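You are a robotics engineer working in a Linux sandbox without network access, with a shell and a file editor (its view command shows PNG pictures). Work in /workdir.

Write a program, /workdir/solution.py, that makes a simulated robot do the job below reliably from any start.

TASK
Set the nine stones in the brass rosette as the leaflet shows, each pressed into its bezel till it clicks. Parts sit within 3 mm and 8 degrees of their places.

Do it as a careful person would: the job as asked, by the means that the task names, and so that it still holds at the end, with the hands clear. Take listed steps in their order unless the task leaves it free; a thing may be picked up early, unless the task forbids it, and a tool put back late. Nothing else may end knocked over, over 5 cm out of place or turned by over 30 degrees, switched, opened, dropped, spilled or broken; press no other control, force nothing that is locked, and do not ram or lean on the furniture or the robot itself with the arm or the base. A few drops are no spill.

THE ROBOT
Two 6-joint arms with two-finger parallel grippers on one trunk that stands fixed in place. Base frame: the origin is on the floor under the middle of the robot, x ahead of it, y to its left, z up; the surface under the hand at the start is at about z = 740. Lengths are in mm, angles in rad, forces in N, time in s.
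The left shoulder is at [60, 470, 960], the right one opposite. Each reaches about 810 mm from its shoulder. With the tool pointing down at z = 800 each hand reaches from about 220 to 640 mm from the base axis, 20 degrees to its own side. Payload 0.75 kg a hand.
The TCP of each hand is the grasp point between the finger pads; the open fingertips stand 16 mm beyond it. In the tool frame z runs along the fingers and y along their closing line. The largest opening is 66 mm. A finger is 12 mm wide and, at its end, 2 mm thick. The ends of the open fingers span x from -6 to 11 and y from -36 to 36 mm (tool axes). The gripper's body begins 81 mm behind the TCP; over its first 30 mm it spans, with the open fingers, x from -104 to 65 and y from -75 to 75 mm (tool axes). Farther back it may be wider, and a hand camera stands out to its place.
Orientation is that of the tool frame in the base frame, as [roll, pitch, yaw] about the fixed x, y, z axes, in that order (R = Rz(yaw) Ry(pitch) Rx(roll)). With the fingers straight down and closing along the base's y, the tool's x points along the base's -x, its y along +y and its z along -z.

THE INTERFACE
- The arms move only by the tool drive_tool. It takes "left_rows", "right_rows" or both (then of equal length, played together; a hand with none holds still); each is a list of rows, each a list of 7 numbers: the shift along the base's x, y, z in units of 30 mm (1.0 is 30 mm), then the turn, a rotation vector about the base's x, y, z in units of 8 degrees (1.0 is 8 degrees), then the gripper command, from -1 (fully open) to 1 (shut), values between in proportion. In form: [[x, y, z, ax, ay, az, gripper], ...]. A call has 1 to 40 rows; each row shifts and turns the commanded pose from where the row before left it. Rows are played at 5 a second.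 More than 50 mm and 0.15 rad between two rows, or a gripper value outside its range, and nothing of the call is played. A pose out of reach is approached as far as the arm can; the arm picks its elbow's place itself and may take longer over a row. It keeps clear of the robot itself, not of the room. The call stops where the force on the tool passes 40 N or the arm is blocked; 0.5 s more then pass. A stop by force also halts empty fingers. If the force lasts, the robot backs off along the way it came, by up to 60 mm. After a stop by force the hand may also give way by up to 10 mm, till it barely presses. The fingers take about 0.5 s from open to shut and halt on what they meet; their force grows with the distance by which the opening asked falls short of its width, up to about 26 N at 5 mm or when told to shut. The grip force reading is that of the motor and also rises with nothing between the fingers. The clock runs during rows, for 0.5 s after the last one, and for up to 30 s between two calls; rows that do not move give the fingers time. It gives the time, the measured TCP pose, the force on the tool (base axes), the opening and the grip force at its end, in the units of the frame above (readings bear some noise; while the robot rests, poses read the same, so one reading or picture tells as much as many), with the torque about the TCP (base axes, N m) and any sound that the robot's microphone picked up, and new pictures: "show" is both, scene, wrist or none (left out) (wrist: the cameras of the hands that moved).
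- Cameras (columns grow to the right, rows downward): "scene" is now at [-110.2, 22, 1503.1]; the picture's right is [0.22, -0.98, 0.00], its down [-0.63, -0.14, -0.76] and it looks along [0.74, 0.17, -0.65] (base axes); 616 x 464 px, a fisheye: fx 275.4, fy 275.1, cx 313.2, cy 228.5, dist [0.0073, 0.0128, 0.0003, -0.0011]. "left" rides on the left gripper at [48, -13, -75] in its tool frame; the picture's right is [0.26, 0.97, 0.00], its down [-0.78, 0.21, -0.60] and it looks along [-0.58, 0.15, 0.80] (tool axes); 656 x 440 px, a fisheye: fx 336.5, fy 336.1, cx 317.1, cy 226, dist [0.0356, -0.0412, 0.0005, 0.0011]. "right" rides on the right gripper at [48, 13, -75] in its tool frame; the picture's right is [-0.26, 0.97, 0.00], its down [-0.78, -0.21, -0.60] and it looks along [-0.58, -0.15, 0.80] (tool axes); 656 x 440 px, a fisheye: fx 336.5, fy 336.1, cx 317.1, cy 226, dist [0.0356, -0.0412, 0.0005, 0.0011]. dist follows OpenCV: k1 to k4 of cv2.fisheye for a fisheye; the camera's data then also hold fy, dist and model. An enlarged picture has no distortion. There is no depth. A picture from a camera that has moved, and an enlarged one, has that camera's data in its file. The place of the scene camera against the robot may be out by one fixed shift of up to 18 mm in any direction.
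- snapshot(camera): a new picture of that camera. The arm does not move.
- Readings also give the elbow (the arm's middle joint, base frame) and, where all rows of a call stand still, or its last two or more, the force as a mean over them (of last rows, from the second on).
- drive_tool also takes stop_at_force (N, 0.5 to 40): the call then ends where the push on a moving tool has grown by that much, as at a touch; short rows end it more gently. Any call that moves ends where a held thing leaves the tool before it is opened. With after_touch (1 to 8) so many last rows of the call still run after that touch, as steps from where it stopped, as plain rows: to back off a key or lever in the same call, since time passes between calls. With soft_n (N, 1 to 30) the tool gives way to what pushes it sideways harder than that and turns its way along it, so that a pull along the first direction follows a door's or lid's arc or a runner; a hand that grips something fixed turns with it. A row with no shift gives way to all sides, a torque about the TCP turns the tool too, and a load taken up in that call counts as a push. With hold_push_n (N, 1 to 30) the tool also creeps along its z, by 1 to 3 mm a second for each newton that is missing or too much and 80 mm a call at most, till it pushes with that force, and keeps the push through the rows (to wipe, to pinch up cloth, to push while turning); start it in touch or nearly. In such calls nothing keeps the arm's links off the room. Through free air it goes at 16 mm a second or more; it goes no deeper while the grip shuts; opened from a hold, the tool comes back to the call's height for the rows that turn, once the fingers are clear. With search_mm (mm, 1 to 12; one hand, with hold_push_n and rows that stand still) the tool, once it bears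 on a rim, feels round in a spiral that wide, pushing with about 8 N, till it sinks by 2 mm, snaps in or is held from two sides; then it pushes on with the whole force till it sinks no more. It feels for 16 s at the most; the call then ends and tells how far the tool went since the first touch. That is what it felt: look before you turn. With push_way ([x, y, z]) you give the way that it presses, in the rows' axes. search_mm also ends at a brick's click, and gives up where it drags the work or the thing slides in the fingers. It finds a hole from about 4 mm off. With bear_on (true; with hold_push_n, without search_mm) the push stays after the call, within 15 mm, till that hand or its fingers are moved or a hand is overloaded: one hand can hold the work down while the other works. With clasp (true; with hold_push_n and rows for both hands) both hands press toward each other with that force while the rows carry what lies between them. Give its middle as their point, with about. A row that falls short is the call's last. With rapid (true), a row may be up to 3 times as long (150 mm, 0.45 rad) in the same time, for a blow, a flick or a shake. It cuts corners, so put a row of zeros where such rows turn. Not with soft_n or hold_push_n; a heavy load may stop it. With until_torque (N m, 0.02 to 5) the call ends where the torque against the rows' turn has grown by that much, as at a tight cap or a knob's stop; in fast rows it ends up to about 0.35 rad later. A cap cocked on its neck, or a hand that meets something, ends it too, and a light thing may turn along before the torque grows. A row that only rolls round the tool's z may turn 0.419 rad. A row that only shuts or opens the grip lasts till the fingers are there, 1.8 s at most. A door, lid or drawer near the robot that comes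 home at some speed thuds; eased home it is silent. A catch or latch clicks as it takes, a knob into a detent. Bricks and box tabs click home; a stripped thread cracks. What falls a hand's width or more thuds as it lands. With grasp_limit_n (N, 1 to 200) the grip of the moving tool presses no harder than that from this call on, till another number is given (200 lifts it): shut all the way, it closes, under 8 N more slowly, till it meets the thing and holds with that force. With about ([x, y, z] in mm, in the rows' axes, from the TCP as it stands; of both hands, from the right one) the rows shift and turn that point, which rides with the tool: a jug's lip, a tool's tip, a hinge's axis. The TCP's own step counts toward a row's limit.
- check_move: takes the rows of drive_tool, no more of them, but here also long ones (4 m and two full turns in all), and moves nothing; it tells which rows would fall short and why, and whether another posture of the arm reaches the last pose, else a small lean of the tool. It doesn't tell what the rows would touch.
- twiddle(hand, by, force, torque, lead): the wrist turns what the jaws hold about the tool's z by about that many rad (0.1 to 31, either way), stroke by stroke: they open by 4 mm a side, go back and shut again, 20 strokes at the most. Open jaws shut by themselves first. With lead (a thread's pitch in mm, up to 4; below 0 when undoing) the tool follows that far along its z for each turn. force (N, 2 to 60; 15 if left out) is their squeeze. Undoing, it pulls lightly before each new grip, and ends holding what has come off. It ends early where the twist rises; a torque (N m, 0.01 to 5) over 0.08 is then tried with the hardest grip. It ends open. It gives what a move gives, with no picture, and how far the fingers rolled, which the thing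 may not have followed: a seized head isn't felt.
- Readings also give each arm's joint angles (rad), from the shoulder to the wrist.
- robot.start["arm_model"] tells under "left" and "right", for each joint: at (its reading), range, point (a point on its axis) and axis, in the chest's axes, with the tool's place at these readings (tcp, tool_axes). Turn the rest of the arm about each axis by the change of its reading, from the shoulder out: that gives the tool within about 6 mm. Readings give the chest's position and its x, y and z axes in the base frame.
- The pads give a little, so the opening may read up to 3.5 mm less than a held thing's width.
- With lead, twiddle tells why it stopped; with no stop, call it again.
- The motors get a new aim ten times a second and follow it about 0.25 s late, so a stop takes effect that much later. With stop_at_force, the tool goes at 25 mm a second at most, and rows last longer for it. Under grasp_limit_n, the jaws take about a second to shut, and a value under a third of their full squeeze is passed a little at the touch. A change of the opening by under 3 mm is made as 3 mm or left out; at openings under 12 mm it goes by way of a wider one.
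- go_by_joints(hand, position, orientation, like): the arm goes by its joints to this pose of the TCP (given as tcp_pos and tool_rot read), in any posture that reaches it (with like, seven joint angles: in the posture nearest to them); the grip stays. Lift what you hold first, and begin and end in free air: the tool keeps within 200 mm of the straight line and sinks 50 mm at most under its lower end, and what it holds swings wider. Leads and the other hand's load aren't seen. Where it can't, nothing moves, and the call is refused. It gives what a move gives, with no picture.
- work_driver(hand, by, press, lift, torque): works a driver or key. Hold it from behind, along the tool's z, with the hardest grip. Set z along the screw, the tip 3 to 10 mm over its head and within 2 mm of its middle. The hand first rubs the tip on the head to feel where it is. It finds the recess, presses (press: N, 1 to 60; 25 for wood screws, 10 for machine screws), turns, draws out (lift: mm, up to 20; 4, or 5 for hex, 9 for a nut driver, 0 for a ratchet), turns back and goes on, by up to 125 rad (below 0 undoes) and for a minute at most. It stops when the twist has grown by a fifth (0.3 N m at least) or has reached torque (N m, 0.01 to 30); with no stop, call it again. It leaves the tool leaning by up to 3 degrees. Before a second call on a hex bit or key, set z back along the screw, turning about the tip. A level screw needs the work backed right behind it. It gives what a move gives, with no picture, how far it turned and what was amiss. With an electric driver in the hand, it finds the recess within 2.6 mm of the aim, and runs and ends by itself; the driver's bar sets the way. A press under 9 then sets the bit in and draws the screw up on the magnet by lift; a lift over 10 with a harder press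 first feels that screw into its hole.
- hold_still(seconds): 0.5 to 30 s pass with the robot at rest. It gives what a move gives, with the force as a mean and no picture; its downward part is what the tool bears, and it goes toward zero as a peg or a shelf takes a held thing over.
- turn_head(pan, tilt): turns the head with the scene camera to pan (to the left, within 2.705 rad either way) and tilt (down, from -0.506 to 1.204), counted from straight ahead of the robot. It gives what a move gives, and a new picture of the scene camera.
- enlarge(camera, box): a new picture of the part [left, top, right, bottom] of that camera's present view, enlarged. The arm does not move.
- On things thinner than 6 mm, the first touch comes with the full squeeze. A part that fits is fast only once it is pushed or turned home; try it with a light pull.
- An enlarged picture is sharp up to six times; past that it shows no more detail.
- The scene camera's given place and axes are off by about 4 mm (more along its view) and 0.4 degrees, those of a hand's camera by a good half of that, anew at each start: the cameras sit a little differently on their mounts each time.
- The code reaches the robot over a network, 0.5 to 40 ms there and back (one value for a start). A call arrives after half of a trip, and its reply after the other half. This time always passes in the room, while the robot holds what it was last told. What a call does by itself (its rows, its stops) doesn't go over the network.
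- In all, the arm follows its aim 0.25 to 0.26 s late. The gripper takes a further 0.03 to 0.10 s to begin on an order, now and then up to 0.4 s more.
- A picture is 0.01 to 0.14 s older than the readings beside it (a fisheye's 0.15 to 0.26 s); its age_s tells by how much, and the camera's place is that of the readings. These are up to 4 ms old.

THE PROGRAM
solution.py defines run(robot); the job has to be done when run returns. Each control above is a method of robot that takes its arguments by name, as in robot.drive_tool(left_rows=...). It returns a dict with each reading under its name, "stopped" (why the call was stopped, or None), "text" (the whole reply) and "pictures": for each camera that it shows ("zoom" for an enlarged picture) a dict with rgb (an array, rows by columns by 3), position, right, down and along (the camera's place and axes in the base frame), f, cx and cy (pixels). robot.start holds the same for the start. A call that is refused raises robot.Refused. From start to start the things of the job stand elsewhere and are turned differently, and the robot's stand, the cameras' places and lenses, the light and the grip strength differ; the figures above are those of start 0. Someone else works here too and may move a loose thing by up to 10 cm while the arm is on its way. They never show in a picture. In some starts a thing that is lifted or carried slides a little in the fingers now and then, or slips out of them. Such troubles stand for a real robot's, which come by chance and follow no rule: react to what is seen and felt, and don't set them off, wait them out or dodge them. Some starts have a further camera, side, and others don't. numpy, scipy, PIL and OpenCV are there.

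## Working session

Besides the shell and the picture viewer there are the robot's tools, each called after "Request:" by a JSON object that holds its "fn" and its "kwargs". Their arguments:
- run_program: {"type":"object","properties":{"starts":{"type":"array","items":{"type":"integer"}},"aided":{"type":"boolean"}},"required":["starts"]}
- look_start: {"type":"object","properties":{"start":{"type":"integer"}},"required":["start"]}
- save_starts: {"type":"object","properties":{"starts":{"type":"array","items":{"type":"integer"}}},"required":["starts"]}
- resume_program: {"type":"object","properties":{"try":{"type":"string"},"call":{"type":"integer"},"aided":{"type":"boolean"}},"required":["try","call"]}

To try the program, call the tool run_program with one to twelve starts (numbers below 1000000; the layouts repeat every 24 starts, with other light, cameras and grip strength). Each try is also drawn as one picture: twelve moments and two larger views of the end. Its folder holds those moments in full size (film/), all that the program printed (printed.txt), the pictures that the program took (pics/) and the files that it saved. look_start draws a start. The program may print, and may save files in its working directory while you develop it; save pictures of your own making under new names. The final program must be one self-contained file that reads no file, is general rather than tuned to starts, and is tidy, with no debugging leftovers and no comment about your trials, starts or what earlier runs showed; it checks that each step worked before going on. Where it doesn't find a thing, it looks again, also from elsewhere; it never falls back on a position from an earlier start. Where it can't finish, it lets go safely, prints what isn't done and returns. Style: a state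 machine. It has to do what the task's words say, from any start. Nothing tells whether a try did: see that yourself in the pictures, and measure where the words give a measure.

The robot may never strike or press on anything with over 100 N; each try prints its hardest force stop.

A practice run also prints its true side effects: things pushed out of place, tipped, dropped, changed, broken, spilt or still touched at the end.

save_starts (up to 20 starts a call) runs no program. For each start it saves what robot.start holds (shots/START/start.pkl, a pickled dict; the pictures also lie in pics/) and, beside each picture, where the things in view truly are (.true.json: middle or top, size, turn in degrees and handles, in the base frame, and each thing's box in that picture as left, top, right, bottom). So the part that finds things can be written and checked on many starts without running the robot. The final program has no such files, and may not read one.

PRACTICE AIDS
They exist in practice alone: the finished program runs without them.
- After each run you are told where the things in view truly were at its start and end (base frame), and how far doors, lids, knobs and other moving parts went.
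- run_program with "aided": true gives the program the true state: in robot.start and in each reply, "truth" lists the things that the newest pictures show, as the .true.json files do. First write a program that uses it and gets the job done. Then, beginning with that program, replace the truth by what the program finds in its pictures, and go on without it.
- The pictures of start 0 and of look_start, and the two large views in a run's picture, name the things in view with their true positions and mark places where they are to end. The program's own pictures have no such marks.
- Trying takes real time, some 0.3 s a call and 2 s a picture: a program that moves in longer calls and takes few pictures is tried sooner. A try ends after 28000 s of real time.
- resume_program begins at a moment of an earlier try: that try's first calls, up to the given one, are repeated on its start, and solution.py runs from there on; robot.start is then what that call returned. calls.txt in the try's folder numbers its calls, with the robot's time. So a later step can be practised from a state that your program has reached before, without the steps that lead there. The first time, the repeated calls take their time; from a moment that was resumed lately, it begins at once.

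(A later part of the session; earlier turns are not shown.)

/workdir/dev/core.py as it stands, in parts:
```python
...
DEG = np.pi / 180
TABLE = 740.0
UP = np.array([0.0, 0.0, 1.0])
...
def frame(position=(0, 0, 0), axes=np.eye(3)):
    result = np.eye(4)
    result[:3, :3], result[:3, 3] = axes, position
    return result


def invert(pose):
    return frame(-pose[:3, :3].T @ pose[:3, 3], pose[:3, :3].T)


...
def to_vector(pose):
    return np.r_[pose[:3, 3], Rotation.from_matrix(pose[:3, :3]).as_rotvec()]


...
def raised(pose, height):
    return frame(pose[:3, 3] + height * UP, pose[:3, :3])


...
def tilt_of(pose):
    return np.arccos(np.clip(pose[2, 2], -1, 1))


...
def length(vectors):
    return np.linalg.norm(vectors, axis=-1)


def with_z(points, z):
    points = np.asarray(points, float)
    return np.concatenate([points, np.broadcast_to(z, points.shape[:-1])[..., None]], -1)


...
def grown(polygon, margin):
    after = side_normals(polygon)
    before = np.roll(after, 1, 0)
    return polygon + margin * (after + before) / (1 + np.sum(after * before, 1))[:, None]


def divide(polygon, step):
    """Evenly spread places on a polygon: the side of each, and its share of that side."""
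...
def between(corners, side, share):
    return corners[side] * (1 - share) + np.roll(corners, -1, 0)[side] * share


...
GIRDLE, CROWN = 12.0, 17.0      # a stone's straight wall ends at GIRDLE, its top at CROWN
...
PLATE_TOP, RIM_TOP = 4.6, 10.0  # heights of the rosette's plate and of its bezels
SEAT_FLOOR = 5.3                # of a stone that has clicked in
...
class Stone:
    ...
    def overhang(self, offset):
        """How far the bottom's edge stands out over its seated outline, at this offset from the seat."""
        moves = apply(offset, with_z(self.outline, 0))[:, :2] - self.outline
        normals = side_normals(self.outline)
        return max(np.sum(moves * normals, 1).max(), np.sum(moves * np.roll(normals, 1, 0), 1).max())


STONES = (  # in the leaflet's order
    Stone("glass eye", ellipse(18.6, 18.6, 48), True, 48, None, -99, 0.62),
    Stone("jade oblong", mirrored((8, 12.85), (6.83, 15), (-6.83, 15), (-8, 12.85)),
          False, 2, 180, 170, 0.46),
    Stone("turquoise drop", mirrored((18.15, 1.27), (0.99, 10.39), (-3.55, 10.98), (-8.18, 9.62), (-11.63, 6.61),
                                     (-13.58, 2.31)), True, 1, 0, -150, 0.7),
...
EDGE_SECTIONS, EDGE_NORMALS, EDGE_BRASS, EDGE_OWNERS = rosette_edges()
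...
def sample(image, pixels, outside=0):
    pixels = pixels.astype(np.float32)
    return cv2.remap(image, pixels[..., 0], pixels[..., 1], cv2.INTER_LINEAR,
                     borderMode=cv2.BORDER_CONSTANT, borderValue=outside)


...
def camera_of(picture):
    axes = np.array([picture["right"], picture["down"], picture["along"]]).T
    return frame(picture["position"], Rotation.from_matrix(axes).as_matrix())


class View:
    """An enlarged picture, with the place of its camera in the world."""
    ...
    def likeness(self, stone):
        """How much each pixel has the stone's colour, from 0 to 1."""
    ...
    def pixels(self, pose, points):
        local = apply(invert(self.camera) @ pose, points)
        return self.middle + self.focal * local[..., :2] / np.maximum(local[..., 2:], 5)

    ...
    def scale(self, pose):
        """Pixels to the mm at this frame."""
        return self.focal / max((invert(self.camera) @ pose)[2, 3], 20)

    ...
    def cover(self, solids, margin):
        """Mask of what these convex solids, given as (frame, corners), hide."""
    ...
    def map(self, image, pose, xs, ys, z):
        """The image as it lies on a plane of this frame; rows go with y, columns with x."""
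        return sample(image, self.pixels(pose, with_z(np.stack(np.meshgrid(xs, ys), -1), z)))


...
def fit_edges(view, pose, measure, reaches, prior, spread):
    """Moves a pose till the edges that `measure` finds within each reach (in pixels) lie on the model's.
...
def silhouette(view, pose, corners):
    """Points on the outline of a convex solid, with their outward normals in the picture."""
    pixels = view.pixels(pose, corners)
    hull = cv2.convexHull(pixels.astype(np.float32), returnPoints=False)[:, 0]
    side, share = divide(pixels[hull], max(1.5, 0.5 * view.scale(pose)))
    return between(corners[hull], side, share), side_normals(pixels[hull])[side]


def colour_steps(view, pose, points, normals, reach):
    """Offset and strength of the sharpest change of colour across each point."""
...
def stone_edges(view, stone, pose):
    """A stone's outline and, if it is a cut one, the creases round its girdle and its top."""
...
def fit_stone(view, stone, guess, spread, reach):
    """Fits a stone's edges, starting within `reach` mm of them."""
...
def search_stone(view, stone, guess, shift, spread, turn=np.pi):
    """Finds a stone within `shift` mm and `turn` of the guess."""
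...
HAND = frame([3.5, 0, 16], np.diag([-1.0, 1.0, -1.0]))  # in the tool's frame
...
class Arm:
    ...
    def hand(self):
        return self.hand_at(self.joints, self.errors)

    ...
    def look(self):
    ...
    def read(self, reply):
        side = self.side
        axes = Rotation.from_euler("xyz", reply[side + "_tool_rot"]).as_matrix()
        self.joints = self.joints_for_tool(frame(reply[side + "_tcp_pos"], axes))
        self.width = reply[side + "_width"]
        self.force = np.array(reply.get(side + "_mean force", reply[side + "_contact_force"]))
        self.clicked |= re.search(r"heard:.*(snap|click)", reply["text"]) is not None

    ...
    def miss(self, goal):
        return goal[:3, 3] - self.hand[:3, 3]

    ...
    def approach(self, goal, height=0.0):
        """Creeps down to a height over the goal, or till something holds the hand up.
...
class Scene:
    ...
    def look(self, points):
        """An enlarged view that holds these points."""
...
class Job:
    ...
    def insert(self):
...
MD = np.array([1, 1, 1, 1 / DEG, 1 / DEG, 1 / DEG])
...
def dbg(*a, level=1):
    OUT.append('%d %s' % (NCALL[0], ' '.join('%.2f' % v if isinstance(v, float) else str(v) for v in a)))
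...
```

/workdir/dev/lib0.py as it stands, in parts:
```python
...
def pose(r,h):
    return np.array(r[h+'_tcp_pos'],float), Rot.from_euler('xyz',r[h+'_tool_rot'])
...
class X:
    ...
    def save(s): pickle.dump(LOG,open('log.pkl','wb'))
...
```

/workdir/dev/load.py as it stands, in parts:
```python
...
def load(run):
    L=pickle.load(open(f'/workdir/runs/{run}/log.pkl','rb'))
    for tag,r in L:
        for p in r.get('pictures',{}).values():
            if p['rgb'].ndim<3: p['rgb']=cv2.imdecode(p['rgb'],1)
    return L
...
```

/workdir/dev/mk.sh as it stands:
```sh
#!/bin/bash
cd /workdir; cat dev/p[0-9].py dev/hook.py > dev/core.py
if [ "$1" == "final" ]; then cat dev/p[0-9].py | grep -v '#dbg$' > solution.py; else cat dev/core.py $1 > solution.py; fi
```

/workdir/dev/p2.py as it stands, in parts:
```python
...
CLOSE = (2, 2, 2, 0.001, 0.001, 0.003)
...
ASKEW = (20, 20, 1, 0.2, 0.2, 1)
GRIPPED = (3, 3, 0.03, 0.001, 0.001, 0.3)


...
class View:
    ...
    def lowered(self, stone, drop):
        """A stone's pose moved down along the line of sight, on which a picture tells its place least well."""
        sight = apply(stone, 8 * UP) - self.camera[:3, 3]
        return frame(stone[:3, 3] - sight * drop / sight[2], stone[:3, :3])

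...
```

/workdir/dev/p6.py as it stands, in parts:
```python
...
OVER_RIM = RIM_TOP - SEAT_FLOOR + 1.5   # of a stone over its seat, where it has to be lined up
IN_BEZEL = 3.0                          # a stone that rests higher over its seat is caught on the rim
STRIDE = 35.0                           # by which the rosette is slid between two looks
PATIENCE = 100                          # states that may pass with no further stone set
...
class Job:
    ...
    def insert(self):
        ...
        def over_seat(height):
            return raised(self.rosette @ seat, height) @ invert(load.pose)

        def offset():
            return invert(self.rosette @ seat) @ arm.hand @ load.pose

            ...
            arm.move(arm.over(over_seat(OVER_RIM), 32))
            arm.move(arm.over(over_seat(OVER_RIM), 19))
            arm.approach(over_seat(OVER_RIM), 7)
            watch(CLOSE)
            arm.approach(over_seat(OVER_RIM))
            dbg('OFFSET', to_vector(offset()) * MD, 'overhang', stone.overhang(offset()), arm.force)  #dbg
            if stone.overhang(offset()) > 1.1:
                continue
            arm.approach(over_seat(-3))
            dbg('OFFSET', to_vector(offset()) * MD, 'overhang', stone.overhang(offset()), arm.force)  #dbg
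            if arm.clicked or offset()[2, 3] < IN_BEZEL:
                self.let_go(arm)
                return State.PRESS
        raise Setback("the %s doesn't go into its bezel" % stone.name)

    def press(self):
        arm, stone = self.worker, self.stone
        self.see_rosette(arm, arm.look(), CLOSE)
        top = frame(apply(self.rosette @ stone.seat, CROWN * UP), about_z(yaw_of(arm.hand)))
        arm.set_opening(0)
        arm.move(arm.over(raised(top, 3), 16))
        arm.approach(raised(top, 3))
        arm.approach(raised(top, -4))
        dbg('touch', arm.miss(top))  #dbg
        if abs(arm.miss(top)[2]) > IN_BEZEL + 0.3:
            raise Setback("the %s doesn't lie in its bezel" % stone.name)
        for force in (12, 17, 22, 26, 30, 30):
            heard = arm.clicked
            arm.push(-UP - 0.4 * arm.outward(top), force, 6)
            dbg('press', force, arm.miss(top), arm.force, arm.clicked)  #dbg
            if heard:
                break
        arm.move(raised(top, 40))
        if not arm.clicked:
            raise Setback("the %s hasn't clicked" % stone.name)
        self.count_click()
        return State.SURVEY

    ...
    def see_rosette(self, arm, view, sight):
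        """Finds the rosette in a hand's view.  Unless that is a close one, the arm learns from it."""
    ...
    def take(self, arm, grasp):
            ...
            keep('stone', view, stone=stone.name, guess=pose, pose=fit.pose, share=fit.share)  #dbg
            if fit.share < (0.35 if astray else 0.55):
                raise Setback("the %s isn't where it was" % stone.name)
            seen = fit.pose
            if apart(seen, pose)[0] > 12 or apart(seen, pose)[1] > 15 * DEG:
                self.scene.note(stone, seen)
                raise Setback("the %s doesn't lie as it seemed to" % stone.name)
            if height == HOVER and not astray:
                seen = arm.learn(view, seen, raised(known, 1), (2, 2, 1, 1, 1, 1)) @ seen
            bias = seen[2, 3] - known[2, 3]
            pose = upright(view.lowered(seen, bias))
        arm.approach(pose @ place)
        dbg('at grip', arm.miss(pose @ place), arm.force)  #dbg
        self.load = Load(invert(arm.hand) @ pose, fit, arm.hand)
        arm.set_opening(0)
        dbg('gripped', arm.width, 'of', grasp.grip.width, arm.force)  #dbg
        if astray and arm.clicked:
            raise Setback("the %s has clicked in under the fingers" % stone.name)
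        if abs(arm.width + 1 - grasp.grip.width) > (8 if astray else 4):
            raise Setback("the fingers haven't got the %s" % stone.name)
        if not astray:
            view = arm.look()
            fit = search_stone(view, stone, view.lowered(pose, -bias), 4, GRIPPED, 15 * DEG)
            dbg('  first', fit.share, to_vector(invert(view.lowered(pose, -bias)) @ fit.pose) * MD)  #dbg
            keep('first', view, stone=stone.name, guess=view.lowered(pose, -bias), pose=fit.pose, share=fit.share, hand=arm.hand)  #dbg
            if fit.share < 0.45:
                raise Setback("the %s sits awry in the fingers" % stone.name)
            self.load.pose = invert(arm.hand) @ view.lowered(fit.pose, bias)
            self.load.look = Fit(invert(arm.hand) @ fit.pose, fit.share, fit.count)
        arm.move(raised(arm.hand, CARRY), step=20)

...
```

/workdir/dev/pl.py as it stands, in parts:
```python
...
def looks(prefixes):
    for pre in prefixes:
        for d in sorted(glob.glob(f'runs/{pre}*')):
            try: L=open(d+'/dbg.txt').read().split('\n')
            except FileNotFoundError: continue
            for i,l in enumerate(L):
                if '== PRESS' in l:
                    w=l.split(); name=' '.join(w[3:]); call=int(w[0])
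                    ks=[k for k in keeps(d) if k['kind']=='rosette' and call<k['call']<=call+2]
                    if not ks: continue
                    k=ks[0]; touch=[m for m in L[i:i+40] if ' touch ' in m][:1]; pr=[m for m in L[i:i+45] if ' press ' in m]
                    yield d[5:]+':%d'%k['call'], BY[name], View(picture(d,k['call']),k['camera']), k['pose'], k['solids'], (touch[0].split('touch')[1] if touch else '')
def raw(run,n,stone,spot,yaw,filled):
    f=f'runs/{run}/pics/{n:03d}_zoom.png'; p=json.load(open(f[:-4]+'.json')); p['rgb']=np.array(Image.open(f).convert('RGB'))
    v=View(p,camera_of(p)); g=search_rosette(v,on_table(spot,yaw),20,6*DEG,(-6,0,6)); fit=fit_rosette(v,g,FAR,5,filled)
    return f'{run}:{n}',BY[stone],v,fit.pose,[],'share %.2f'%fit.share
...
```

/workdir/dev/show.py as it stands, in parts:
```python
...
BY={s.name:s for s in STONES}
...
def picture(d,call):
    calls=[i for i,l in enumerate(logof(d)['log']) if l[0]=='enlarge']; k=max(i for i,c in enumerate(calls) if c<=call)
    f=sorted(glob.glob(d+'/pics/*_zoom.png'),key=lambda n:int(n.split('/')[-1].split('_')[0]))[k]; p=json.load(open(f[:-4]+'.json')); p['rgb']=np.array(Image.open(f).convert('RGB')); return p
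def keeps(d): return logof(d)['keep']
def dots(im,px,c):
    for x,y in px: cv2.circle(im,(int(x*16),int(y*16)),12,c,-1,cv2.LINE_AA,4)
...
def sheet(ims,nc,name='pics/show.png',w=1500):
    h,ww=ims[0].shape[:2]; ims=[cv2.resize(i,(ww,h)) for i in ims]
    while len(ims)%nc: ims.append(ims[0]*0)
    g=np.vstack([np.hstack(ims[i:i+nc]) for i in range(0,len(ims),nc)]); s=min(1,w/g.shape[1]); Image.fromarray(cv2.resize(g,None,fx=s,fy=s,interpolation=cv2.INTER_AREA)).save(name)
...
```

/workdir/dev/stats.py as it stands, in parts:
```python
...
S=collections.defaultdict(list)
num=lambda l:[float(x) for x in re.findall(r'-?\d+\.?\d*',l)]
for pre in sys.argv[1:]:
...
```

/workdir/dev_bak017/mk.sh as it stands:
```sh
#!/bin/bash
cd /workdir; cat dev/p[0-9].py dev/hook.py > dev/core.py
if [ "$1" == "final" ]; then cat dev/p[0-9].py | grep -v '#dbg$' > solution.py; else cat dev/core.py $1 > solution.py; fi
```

View /workdir/pics/show.png

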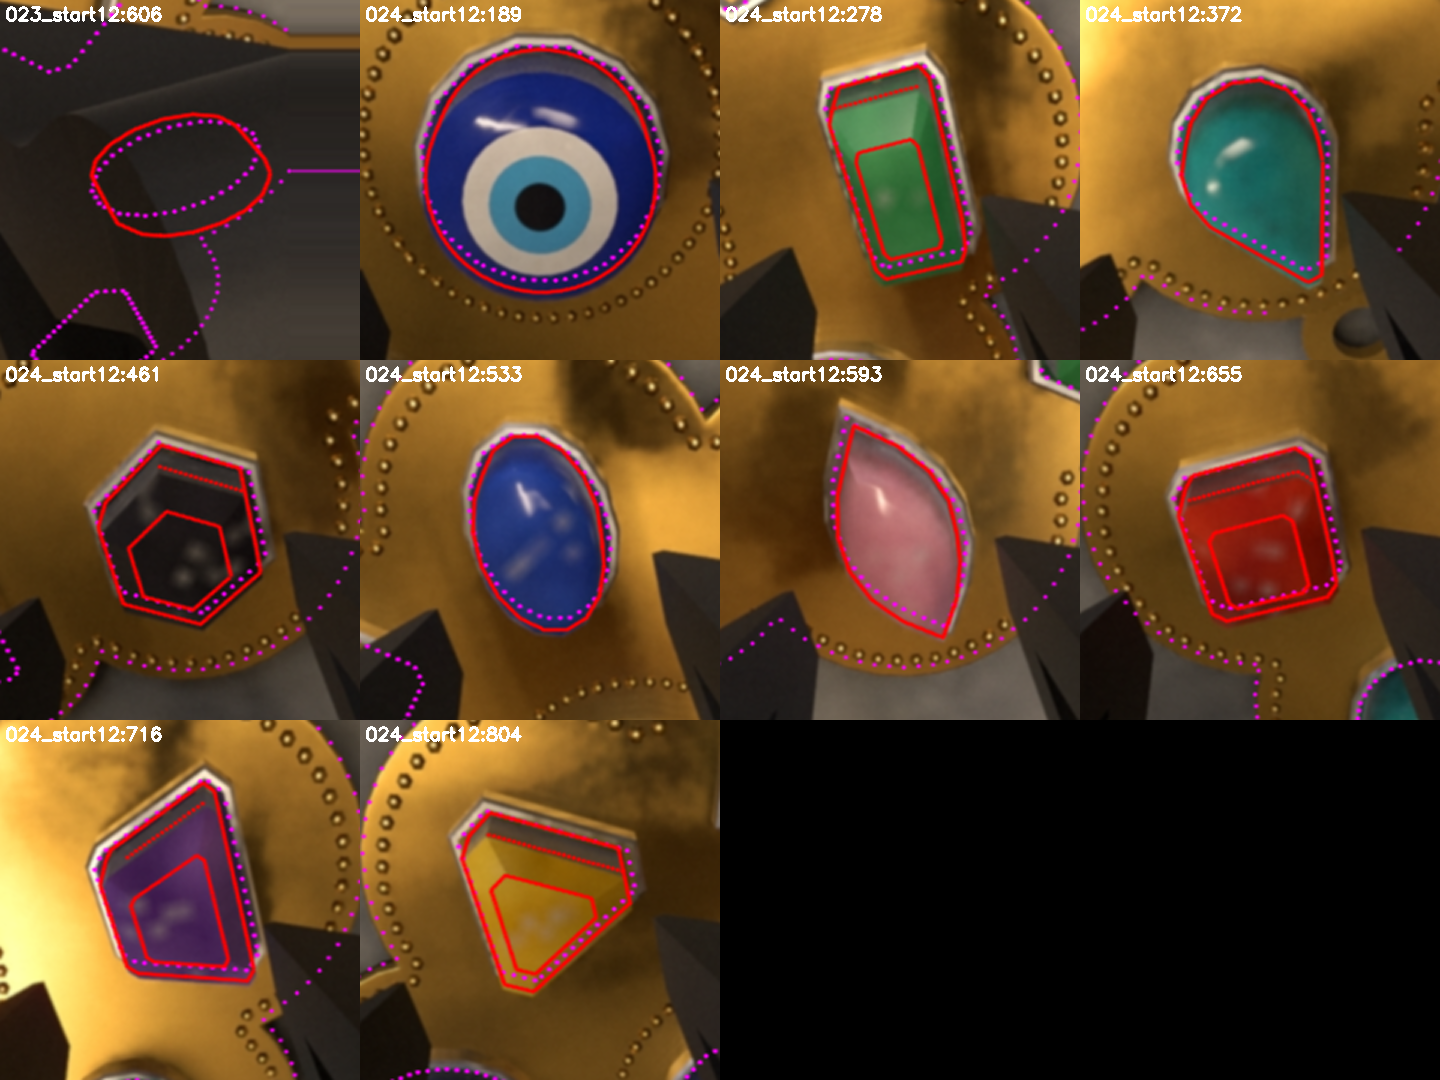

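```bash
cd /workdir && cat > dev/pl2.py <<'EOF'
import sys; sys.path.insert(0,'/workdir/dev')
from pl import *
def gaps(v,stone,pose,solids,reach=4.0):
    """colour-based outline: offsets (mm) of the stone's colour boundary along the silhouette above the rim"""
    pts,nrm=silhouette(v,pose,stone.corners)
    px=v.pixels(pose,pts); sc=v.scale(pose)
    keep=pts[:,2]>RIM_TOP-SEAT_FLOOR
    f,s=colour_steps(v,pose,pts,nrm,1.0*sc)
    return f[keep]/sc,s[keep]
items=[raw('023_start12',606,'lapis oval',(389,-113),0,STONES[:4])]+list(looks(['019','021','024']))
pickle.dump([(t,s.name,v,r,so,n) for t,s,v,r,so,n in items[:1]],open('/tmp/bad.pkl','wb'))
R=[]
for tag,stone,v,ros,solids,note in items:
    seat=raised(ros@stone.seat,1.0)
    def fit(spread,reach):
        hid=v.cover(solids,0.5)
        def measure(pose,reach):
            p,n=stone_edges(v,stone,pose); px=v.pixels(pose,p)
            return (p,n,*colour_steps(v,pose,p,n,reach),(p[:,2]>GIRDLE-3)&(sample(hid,px[None],1)[0]==0))
        return fit_edges(v,seat,measure,[max(reach*v.scale(seat)*0.7**k,2.5) for k in range(6)],seat,spread)
    a=fit((0.3,0.3,0.5,0.01,0.01,0.02),1.0); b=fit((2,2,1.5,0.2,0.2,0.1),3)
    top=lambda f:(invert(seat)@f.pose@frame([0,0,14]))[:3,3]-[0,0,14]
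    R.append((a.share,tag,stone.name,b.share,top(b),tilt_of(b.pose)/DEG,note))
print(R[0]); 
for r in sorted(R[1:],key=lambda r:r[0])[:12]: print('%.2f %s %s %.2f'%r[:4],r[4],'%.1f'%r[5],r[6])
print(np.percentile([r[0] for r in R[1:]],[0,1,5,25,50,100]),len(R))
tag,stone,v,ros,solids,note=items[0]; print(note)
im=np.clip(v.raw,0,255).astype(np.uint8).copy(); im0=im.copy(); dots(im,v.pixels(ros,EDGE_SECTIONS[:,1]),(255,0,255)); pose=ros@stone.seat
dots(im,v.pixels(pose,stone_edges(v,stone,pose)[0]),(255,0,0)); c=v.pixels(pose,8*UP)
sheet([cv2.resize(cv2.getRectSubPix(i,(240,240),tuple(map(float,c))),(480,480),interpolation=cv2.INTER_CUBIC) for i in (im0,im)],2)
EOF
python3 dev/pl2.py
```

```text
(np.float64(0.8526315789473684), '023_start12:606', 'lapis oval', np.float64(0.9555555555555556), array([-0.01, -0.24,  2.15]), np.float64(15.886868304576483), 'share 0.76')
0.58 019_start31:723 amethyst trapeze 0.63 [-0.33 -1.21  2.4 ] 5.5  [ 0.33  0.73 -1.38]
0.64 021_start48:854 amethyst trapeze 0.58 [-0.47 -0.89  3.36] 5.7  [-0.   -0.26 -1.59]
0.68 019_start32:682 amethyst trapeze 0.69 [0.77 0.13 1.  ] 4.8  [-0.2  -0.35 -0.5 ]
0.68 024_start12:804 citrine triangle 0.86 [ 0.08 -0.23  1.01] 4.7  [-0.84 -1.42 -1.16]
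0.69 019_start35:248 jade oblong 0.82 [-0.1   0.16 -0.34] 3.4  [ 0.3  -0.67 -1.02]
0.70 021_start48:912 citrine triangle 0.84 [-0.11 -0.03  0.17] 3.9  [ 0.12  0.48 -1.48]
0.70 019_start7:215 jade oblong 0.78 [-0.    0.11 -0.14] 3.0  [-0.47  1.1  -1.46]
0.70 019_start31:784 citrine triangle 0.71 [-0.3  -0.14  1.19] 3.7  [-0.91  0.06 -1.34]
0.70 021_start54:772 citrine triangle 0.84 [-0.08  0.02  0.93] 6.7  [-0.61 -0.78 -0.81]
0.71 019_start33:706 citrine triangle 0.90 [-0.38  0.13  0.02] 4.6  [-0.21 -0.5  -0.68]
0.71 021_start56:634 amethyst trapeze 0.80 [0.32 0.36 0.21] 2.9  [ 0.23 -0.03 -0.62]
0.71 019_start34:785 citrine triangle 0.92 [-0.31  0.66 -0.72] 4.9  [-0.23 -0.42 -1.06]
[0.58 0.65 0.7  0.78 0.84 0.98] 136
share 0.76
```

View /workdir/pics/show.png

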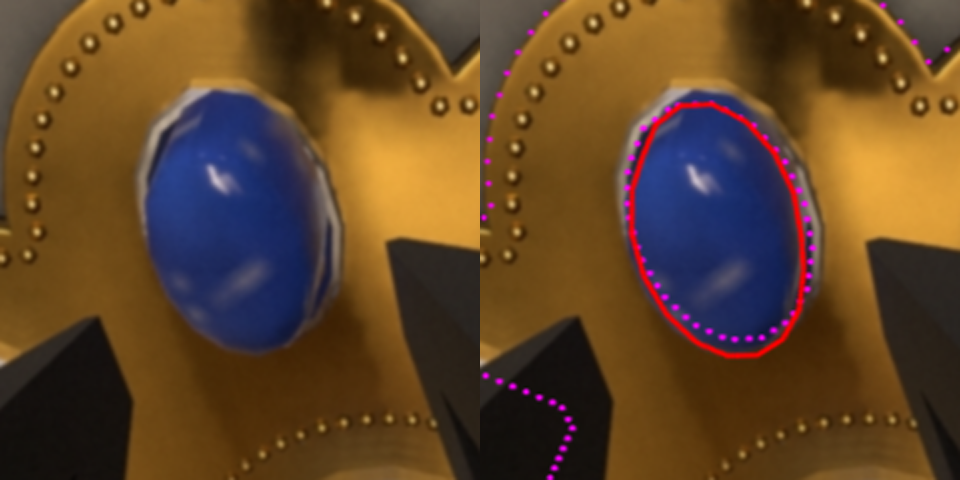

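```bash
cd /workdir && cat > dev/pl3.py <<'EOF'
import sys; sys.path.insert(0,'/workdir/dev')
from pl import *
def measures(stone,v,ros,solids):
    seat=raised(ros@stone.seat,1.0)
    hid=v.cover(solids,0.5)
    def measure(pose,reach):
        p,n=stone_edges(v,stone,pose); px=v.pixels(pose,p)
        return (p,n,*colour_steps(v,pose,p,n,reach),(p[:,2]>GIRDLE-3)&(sample(hid,px[None],1)[0]==0))
    b=fit_edges(v,seat,measure,[max(3*v.scale(seat)*0.7**k,2.5) for k in range(6)],seat,(2,2,1.5,0.2,0.2,0.1))
    out=[tilt_of(b.pose)/DEG]
    like=v.likeness(stone)
    for g in (1.4,1.9):
        line=grown(stone.outline,g); pts=with_z(between(line,*divide(line,0.5)),RIM_TOP-SEAT_FLOOR)
        px=v.pixels(ros@stone.seat,pts)[None]
        vis=sample(v.cover([*solids,(seat,stone.corners)],0.6),px,1)[0]==0
        out+= [0.5*(sample(like,px)[0]*vis).sum()]
    return out+[0.5*vis.sum()]
if __name__=='__main__':
    items=[raw('023_start12',606,'lapis oval',(389,-113),0,STONES[:4])]+list(looks(sys.argv[1:]))
    R={}
    for tag,stone,v,ros,solids,note in items[1:]: R.setdefault(stone.name,[]).append(measures(stone,v,ros,solids))
    tag,stone,v,ros,solids,note=items[0]; print('bad',np.array(measures(stone,v,ros,solids)))
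    for k,a in R.items():
        a=np.array(a); print('%-22s'%k,len(a),'median',np.median(a,0),'max',a.max(0),'min vis',a[:,-1].min())
EOF
python3 dev/pl3.py 018 019 021 024
```

```text
bad [15.89  0.79  2.05 41.5 ]
glass eye              15 median [20.31 20.04  2.12 64.  ] max [23.87 31.04 17.43 64.5 ] min vis 60.0
jade oblong            15 median [ 3.43  3.29  0.01 54.  ] max [ 4.13 16.63  3.37 55.5 ] min vis 42.5
turquoise drop         15 median [ 4.78 10.01  0.05 41.  ] max [ 7.24 14.3   3.5  61.  ] min vis 26.5
onyx hexagon           15 median [ 3.21  4.31  0.02 39.5 ] max [ 4.07  9.87  3.88 49.5 ] min vis 36.5
lapis oval             15 median [ 7.77  4.45  0.11 50.  ] max [19.81 15.66 13.   53.  ] min vis 41.5
rose quartz marquise   15 median [ 5.9  13.18  2.15 55.  ] max [26.46 20.11  7.19 58.5 ] min vis 42.0
carnelian square       15 median [ 3.04  6.97  0.16 35.  ] max [ 4.77 18.59  4.18 48.  ] min vis 29.5
amethyst trapeze       15 median [ 2.92  4.12  0.   45.5 ] max [ 5.66 14.35  0.96 59.5 ] min vis 25.0
citrine triangle       15 median [ 4.7   8.2   0.28 21.  ] max [ 7.83 18.22 12.8  60.  ] min vis 20.0
```

```bash
cd /workdir && cat > dev/hz.py <<'EOF'
import sys,re; sys.path.insert(0,'/workdir/dev')
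from show import *
num=lambda l:[float(x) for x in re.findall(r'-?\d+\.?\d*',l)]
R=[]
for pre in sys.argv[1:]:
  for d in sorted(glob.glob(f'runs/{pre}*')):
    L=open(d+'/dbg.txt').read().split('\n'); K=keeps(d)
    idx=[i for i,l in enumerate(L) if '== PICK' in l]
    for i in idx:
        j=next((k for k in range(i+1,len(L)) if '==' in L[k] and 'INSERT' not in L[k]),None)
        if j is None or 'PRESS' not in L[j]: continue
        c0,c1=int(L[i].split()[0]),int(L[j].split()[0]); stone=BY[' '.join(L[i].split()[3:])]
        ks=[k for k in K if c0<k['call']<=c1]
        st=[k for k in ks if k['kind']=='stone']; first=[k for k in ks if k['kind']=='first'][0]; held=[k for k in ks if k['kind']=='held'][-1]
        off=num([l for l in L[i:j] if 'OFFSET' in l][-1])[1:4]
        touch=[num(l)[3] for l in L[j:j+40] if ' touch ' in l][0]
        bias=st[1]['pose'][2,3]-TABLE
        fz=[]
        for k in (first,held):
            v=View(picture(d,k['call']),k['camera']); f=fit_stone(v,stone,k['pose'],(3,3,3,.001,.001,.3),0.8); fz.append(bias+f.pose[2,3]-k['pose'][2,3])
        R.append((STONES.index(stone),bias,*fz,*off,touch))
R=np.array(R); np.save('/tmp/hz.npy',R)
for s in range(9):
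    a=R[R[:,0]==s,1:]; print('%-22s'%STONES[s].name,len(a),'mean',a.mean(0),'sd',a.std(0))
C=R[:,1:]-np.array([R[R[:,0]==s,1:].mean(0) for s in range(9)])[R[:,0].astype(int)]
print(np.corrcoef(C.T)); print('offz',np.percentile(R[:,6],[0,1,5,50,95,99,100]))
for c in (0,1,2): 
    k=(C[:,c]@C[:,5])/(C[:,c]@C[:,c]); print(c,k,C[:,5].std(),(C[:,5]-k*C[:,c]).std())
EOF
python3 dev/hz.py 019 021 024
```

```text
glass eye              15 mean [ 1.57  1.36  1.31  0.11  0.08  1.58 -1.44] sd [0.55 0.72 0.65 0.47 0.35 0.6  0.33]
jade oblong            15 mean [ 1.39  1.42  1.43  0.1   0.04  1.2  -1.04] sd [0.77 0.9  0.83 0.22 0.39 0.56 0.28]
turquoise drop         15 mean [ 1.02  0.94  0.95  0.34  0.02  1.06 -0.83] sd [0.8  0.92 0.66 0.31 0.34 0.55 0.85]
onyx hexagon           15 mean [ 0.8   1.11  1.01  0.28  0.1   0.82 -0.81] sd [0.52 0.6  0.56 0.35 0.31 0.51 0.29]
lapis oval             15 mean [ 0.01  0.56  0.65 -0.14 -0.09  0.93 -1.14] sd [0.95 0.84 0.96 0.62 0.36 0.59 0.46]
rose quartz marquise   15 mean [ 1.19  1.08  0.43  0.36 -0.03  0.84 -0.9 ] sd [0.72 0.61 0.89 0.45 0.3  0.48 0.36]
carnelian square       15 mean [ 1.73  1.83  1.74  0.36  0.23  1.1  -0.95] sd [0.64 0.61 0.57 0.46 0.4  0.66 0.31]
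amethyst trapeze       15 mean [ 1.01  0.97  0.96  0.34 -0.14  0.9  -0.81] sd [0.49 0.6  0.86 0.46 0.55 0.65 0.39]
citrine triangle       15 mean [ 1.57  1.5   1.32  0.1   0.02  1.07 -0.95] sd [0.6  0.58 0.63 0.33 0.27 0.55 0.3 ]
[[ 1.    0.84  0.8   0.14  0.01 -0.63 -0.32]
 [ 0.84  1.    0.79  0.16  0.02 -0.7  -0.37]
 [ 0.8   0.79  1.    0.23  0.02 -0.7  -0.2 ]
 [ 0.14  0.16  0.23  1.    0.04 -0.13 -0.09]
 [ 0.01  0.02  0.02  0.04  1.    0.01  0.  ]
 [-0.63 -0.7  -0.7  -0.13  0.01  1.    0.25]
 [-0.32 -0.37 -0.2  -0.09  0.    0.25  1.  ]]
offz [-0.06 -0.04  0.14  0.96  2.12  2.86  2.99]
0 -0.5281961933219469 0.5765504057498966 0.44907175610963995
1 -0.5625711333764881 0.5765504057498966 0.40929172612996156
2 -0.5439963303441973 0.5765504057498966 0.40931515065654533
```

```bash
cd /workdir && cat > dev/hz2.py <<'EOF'
import sys; sys.path.insert(0,'/workdir/dev')
from show import *
R=np.load('/tmp/hz.npy'); z=R[:,6]+0.5*(R[:,2]-1.15)
print('blended',np.percentile(z,[0,1,5,50,95,99,100]),z.std()); print(R[np.argsort(-R[:,6])[:4]])
d='runs/023_start12'; fs=sorted(glob.glob(d+'/pics/*_zoom.png'),key=lambda n:int(n.split('/')[-1].split('_')[0]))
calls=[int(l.split()[0]) for l in open(d+'/calls.txt') if 'enlarge' in l]
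ax=np.array([[-0.26,0.97,0],[-0.78,-0.21,-0.6],[-0.58,-0.15,0.8]]).T; cam=invert(HAND)@frame([48,13,-75],Rotation.from_matrix(ax).as_matrix())
for c,f in zip(calls,fs):
    if not 150<c<545: continue
    p=json.load(open(f[:-4]+'.json')); 
    if p['position'][2]>900: continue
    p['rgb']=np.array(Image.open(f).convert('RGB')); v=View(p,cam); hand=camera_of(p)@invert(cam)
    if not 738<hand[2,3]<750: continue
    for s in STONES[:5]:
        fit=search_stone(v,s,frame([0,0,-6]),8,(5,5,3,.02,.02,1))
        if fit.share>0.65: print(c,s.name,'%.2f'%fit.share,fit.pose[:3,3],'read hand z %.1f'%hand[2,3])
EOF
python3 dev/hz2.py
```

```text
blended [-0.13  0.08  0.38  1.02  1.92  2.6   3.59] 0.5318704039400507
[[ 0.    0.27 -0.1  -0.03 -0.2   0.26  2.99 -0.9 ]
 [ 7.    0.85  0.76 -1.09 -0.49 -0.33  2.88 -0.66]
 [ 6.    2.82  2.69  2.55 -0.5   0.44  2.82 -0.89]
 [ 8.   -0.07 -0.19 -0.52 -0.05  0.29  2.59 -0.68]]
169 glass eye 0.88 [-2.99 -0.59 -1.78] read hand z 745.5
225 jade oblong 0.80 [-0.82  3.74 -5.67] read hand z 746.3
254 jade oblong 0.86 [-2.31 -1.41 -3.33] read hand z 745.8
327 turquoise drop 0.70 [ 0.13  5.47 -7.25] read hand z 748.5
358 turquoise drop 0.95 [-3.44 -0.01 -3.84] read hand z 745.8
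416 onyx hexagon 0.84 [ 0.17  2.54 -5.65] read hand z 746.1
447 onyx hexagon 0.81 [-2.04 -1.11 -3.64] read hand z 745.9
506 lapis oval 0.88 [-4.48 -0.72 -1.83] read hand z 743.8
538 lapis oval 0.91 [-4.74 -0.82 -1.42] read hand z 744.2
```

```bash
cd /workdir && cp -r dev dev_bak024 2>/dev/null; python3 - <<'EOF'
import re
p=open('dev/p2.py').read()
p=p.replace("GRIPPED = (3, 3, 0.03, 0.001, 0.001, 0.3)\n","PINCHED = (3, 3, 2, 0.001, 0.001, 0.3)\nGRIPPED = (3, 3, 0.03, 0.001, 0.001, 0.3)\n")
open('dev/p2.py','w').write(p)
p=open('dev/p6.py').read()
p=p.replace("""IN_BEZEL = 3.0                          # a stone that rests higher over its seat is caught on the rim
""","""IN_BEZEL = 2.6                          # a stone that rests higher over its seat is caught on the rim
HALO = 1.1                              # by which its blurred edges make a stone seem higher than it is
""")
p=p.replace("""            arm.approach(over_seat(-3))
            dbg('OFFSET', to_vector(offset()) * MD, 'overhang', stone.overhang(offset()), arm.force)  #dbg
            if arm.clicked or offset()[2, 3] < IN_BEZEL:
""","""            arm.approach(over_seat(-3))
            dbg('BLIND', to_vector(offset()) * MD, 'overhang', stone.overhang(offset()), arm.force)  #dbg
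            self.see_rosette(arm, arm.look(), CLOSE)
            dbg('OFFSET', to_vector(offset()) * MD, 'overhang', stone.overhang(offset()), arm.force)  #dbg
            if arm.clicked or offset()[2, 3] < IN_BEZEL and stone.overhang(offset()) < 1.8:
""")
p=p.replace("if abs(arm.miss(top)[2]) > IN_BEZEL + 0.3:","if abs(arm.miss(top)[2]) > IN_BEZEL + 0.5:")
p=p.replace("""            if heard:
                break
""","""            if heard or length(arm.miss(top)) > 6:
                break
""")
p=p.replace("raised(known, 1), (2, 2, 1, 1, 1, 1))","raised(known, HALO), (2, 2, 1, 1, 1, 1))")
p=p.replace("fit = search_stone(view, stone, view.lowered(pose, -bias), 4, GRIPPED, 15 * DEG)","fit = search_stone(view, stone, view.lowered(pose, -bias), 4, PINCHED, 15 * DEG)")
p=p.replace("""            self.load.pose = invert(arm.hand) @ view.lowered(fit.pose, bias)
""","""            # The arm's readings and the stone's size in the picture tell its height about equally well.
            self.load.pose = invert(arm.hand) @ view.lowered(fit.pose, (fit.pose[2, 3] - known[2, 3] + HALO) / 2)
""")
open('dev/p6.py','w').write(p)
EOF
dev/mk.sh; grep -h "press " runs/019*/dbg.txt runs/021*/dbg.txt runs/024*/dbg.txt | python3 -c "
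import sys,re,numpy as np
a=np.array([[float(x) for x in re.findall(r'-?\d+\.?\d*',l)][1:5] for l in sys.stdin]); print(len(a),np.percentile(np.linalg.norm(a[:,1:],axis=1),[50,95,99,100]))"
grep -B1 -h "SETBACK" runs/01[4-9]*/dbg.txt runs/021*/dbg.txt | grep " held " | awk '{print $3, $NF}' | tr '\n' ';'; for f in runs/01[4-9]*/dbg.txt runs/021*/dbg.txt; do awk -v f=$f '/==/{s=$3; n=0} / held /{n++; w=$NF} /SETBACK.*slid/{print s, n, w}' $f; done | sort | uniq -c | awk '{k=$2" "$3" "($4<8?"out":"slid"); c[k]+=$1} END{for(k in c) print k, c[k]}'
```

```text
330 [0.91188544 2.11089077 2.56867173 3.65087661]
['stopped one'];the one;['stopped one'];the one;['stopped one'];the one;0.81 22.10;0.66 16.60;0.63 18.90;0.36 22.70;0.37 22.70;['stopped one'];the one;['stopped one'];the one;['stopped one'];the one;['stopped one'];the one;0.77 25.90;['stopped one'];the one;['stopped one'];the one;['stopped one'];the one;['stopped one'];the one;['stopped one'];the one;['stopped one'];the one;0.44 16.50;0.66 18.90;0.62 18.70;0.32 20.90;0.39 20.90;0.93 20.10;0.95 20.10;0.52 20.90;0.44 35.80;0.84 18.20;['stopped one'];the one;0.59 14.90;INSERT 1 slid 10
PICK 1 slid 1
INSERT 4 slid 1
INSERT 3 slid 1
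INSERT 2 slid 4
```

Request:
{"fn": "run_program", "kwargs": {"starts": [36,37,38,39]}}

```text
start 36: the program ran to its end; ended at 952 s after 925 calls; force stops 0; side effects: none; picture: runs/032_start36/film.png
truly, at the start (base frame, mm): turquoise drop stone middle [595.0, 81.0, 748.0], turned 161.0 degrees; carnelian square stone middle [459.0, -269.0, 749.0], turned 69.0 degrees; lapis oval stone middle [337.0, -152.0, 749.0], turned 80.0 degrees; citrine triangle stone middle [531.0, 99.0, 749.0], turned 72.0 degrees; jade oblong stone middle [369.0, 102.0, 749.0], turned 108.0 degrees; rose quartz marquise stone middle [505.0, -201.0, 749.0], turned -166.0 degrees; onyx hexagon stone middle [511.0, 203.0, 749.0], turned -127.0 degrees; amethyst trapeze stone middle [537.0, -311.0, 748.0], turned 33.0 degrees; glass eye cabochon middle [502.0, 318.0, 749.0], turned 85.0 degrees; brass rosette middle [520.0, -60.0, 745.0], turned -90.0 degrees
truly, at the end (base frame, mm): turquoise drop stone middle [577.0, -59.0, 754.0], turned -90.0 degrees; carnelian square stone middle [556.0, -106.0, 754.0], turned 90.0 degrees; lapis oval stone middle [510.0, -125.0, 754.0], turned -88.0 degrees; citrine triangle stone middle [461.0, -106.0, 754.0], turned 30.0 degrees; jade oblong stone middle [443.0, -60.0, 754.0], turned 90.0 degrees; rose quartz marquise stone middle [462.0, -13.0, 754.0], turned -89.0 degrees; onyx hexagon stone middle [509.0, 7.0, 754.0], turned -149.0 degrees; amethyst trapeze stone middle [557.0, -11.0, 754.0], turned -90.0 degrees; glass eye cabochon middle [509.0, -59.0, 754.0], turned 12.0 degrees
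All nine stones have clicked in.
The rosette lies 1 mm from where it lay at first.

start 37: the program ran to its end; ended at 1042 s after 972 calls; force stops 0; side effects: none; picture: runs/032_start37/film.png
truly, at the start (base frame, mm): turquoise drop stone middle [559.0, 162.0, 748.0], turned -148.0 degrees; carnelian square stone middle [435.0, -317.0, 749.0], turned 22.0 degrees; lapis oval stone middle [405.0, -251.0, 749.0], turned -102.0 degrees; citrine triangle stone middle [416.0, 65.0, 749.0], turned 90.0 degrees; jade oblong stone middle [290.0, -8.0, 749.0], turned 71.0 degrees; rose quartz marquise stone middle [279.0, -237.0, 749.0], turned 23.0 degrees; onyx hexagon stone middle [371.0, 197.0, 749.0], turned -155.0 degrees; amethyst trapeze stone middle [521.0, -312.0, 748.0], turned 110.0 degrees; glass eye cabochon middle [546.0, 102.0, 749.0], turned 24.0 degrees; brass rosette middle [520.0, -110.0, 745.0], turned -90.0 degrees
truly, at the end (base frame, mm): turquoise drop stone middle [578.0, -109.0, 754.0], turned -91.0 degrees; carnelian square stone middle [557.0, -156.0, 754.0], turned 0.0 degrees; lapis oval stone middle [510.0, -176.0, 754.0], turned -89.0 degrees; citrine triangle stone middle [462.0, -156.0, 754.0], turned 31.0 degrees; jade oblong stone middle [444.0, -110.0, 754.0], turned 89.0 degrees; rose quartz marquise stone middle [463.0, -63.0, 754.0], turned 91.0 degrees; onyx hexagon stone middle [509.0, -44.0, 754.0], turned -89.0 degrees; amethyst trapeze stone middle [558.0, -61.0, 754.0], turned -89.0 degrees; glass eye cabochon middle [510.0, -110.0, 754.0], turned -25.0 degrees
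Setback: the turquoise drop has slid in the fingers
Setback: the onyx hexagon isn't where it was
Setback: the onyx hexagon has slid in the fingers
Setback: the amethyst trapeze has slid in the fingers
All nine stones have clicked in.
The rosette lies 1 mm from where it lay at first.

start 38: the program ran to its end; ended at 1132 s after 1080 calls; force stops 0; side effects: none; picture: runs/032_start38/film.png
truly, at the start (base frame, mm): turquoise drop stone middle [418.0, 226.0, 748.0], turned -15.0 degrees; carnelian square stone middle [553.0, -241.0, 749.0], turned 30.0 degrees; lapis oval stone middle [371.0, -176.0, 749.0], turned 97.0 degrees; citrine triangle stone middle [669.0, 75.0, 749.0], turned -133.0 degrees; jade oblong stone middle [479.0, 153.0, 749.0], turned -41.0 degrees; rose quartz marquise stone middle [493.0, -235.0, 749.0], turned -109.0 degrees; onyx hexagon stone middle [432.0, 74.0, 749.0], turned 125.0 degrees; amethyst trapeze stone middle [378.0, -295.0, 748.0], turned -101.0 degrees; glass eye cabochon middle [588.0, 210.0, 749.0], turned 90.0 degrees; brass rosette middle [520.0, -60.0, 745.0], turned -90.0 degrees
truly, at the end (base frame, mm): turquoise drop stone middle [580.0, -60.0, 754.0], turned -90.0 degrees; carnelian square stone middle [558.0, -106.0, 754.0], turned 90.0 degrees; lapis oval stone middle [512.0, -126.0, 754.0], turned -90.0 degrees; citrine triangle stone middle [465.0, -109.0, 754.0], turned 150.0 degrees; jade oblong stone middle [445.0, -60.0, 754.0], turned -90.0 degrees; rose quartz marquise stone middle [464.0, -14.0, 754.0], turned -90.0 degrees; onyx hexagon stone middle [511.0, 6.0, 754.0], turned 150.0 degrees; amethyst trapeze stone middle [559.0, -12.0, 754.0], turned -90.0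 degrees; glass eye cabochon middle [511.0, -60.0, 754.0], turned 14.0 degrees
Setback: the glass eye has slid in the fingers
Setback: the jade oblong has slid in the fingers
Setback: the onyx hexagon isn't where it was
Setback: the amethyst trapeze doesn't lie as it seemed to
Setback: the amethyst trapeze has slid in the fingers
Setback: the amethyst trapeze doesn't lie as it seemed to
All nine stones have clicked in.
The rosette lies 1 mm from where it lay at first.

start 39: the program ran to its end; ended at 876 s after 841 calls; force stops 0; side effects: none; picture: runs/032_start39/film.png
truly, at the start (base frame, mm): turquoise drop stone middle [372.0, -204.0, 748.0], turned -36.0 degrees; carnelian square stone middle [620.0, -367.0, 749.0], turned -52.0 degrees; lapis oval stone middle [523.0, -415.0, 749.0], turned 109.0 degrees; citrine triangle stone middle [441.0, 188.0, 749.0], turned 115.0 degrees; jade oblong stone middle [543.0, 195.0, 749.0], turned 129.0 degrees; rose quartz marquise stone middle [573.0, -215.0, 749.0], turned 131.0 degrees; onyx hexagon stone middle [482.0, 101.0, 749.0], turned -16.0 degrees; amethyst trapeze stone middle [444.0, -276.0, 748.0], turned 173.0 degrees; glass eye cabochon middle [600.0, 281.0, 749.0], turned 117.0 degrees; brass rosette middle [520.0, -60.0, 745.0], turned -90.0 degrees
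truly, at the end (base frame, mm): turquoise drop stone middle [579.0, -60.0, 754.0], turned -89.0 degrees; carnelian square stone middle [557.0, -107.0, 754.0], turned 0.0 degrees; lapis oval stone middle [511.0, -126.0, 754.0], turned -89.0 degrees; citrine triangle stone middle [462.0, -107.0, 754.0], turned 30.0 degrees; jade oblong stone middle [445.0, -61.0, 754.0], turned 90.0 degrees; rose quartz marquise stone middle [464.0, -14.0, 754.0], turned 91.0 degrees; onyx hexagon stone middle [510.0, 6.0, 754.0], turned -29.0 degrees; amethyst trapeze stone middle [559.0, -12.0, 754.0], turned -90.0 degrees; glass eye cabochon middle [511.0, -60.0, 754.0], turned 58.0 degrees
All nine stones have clicked in.
The rosette lies 1 mm from where it lay at first.
```

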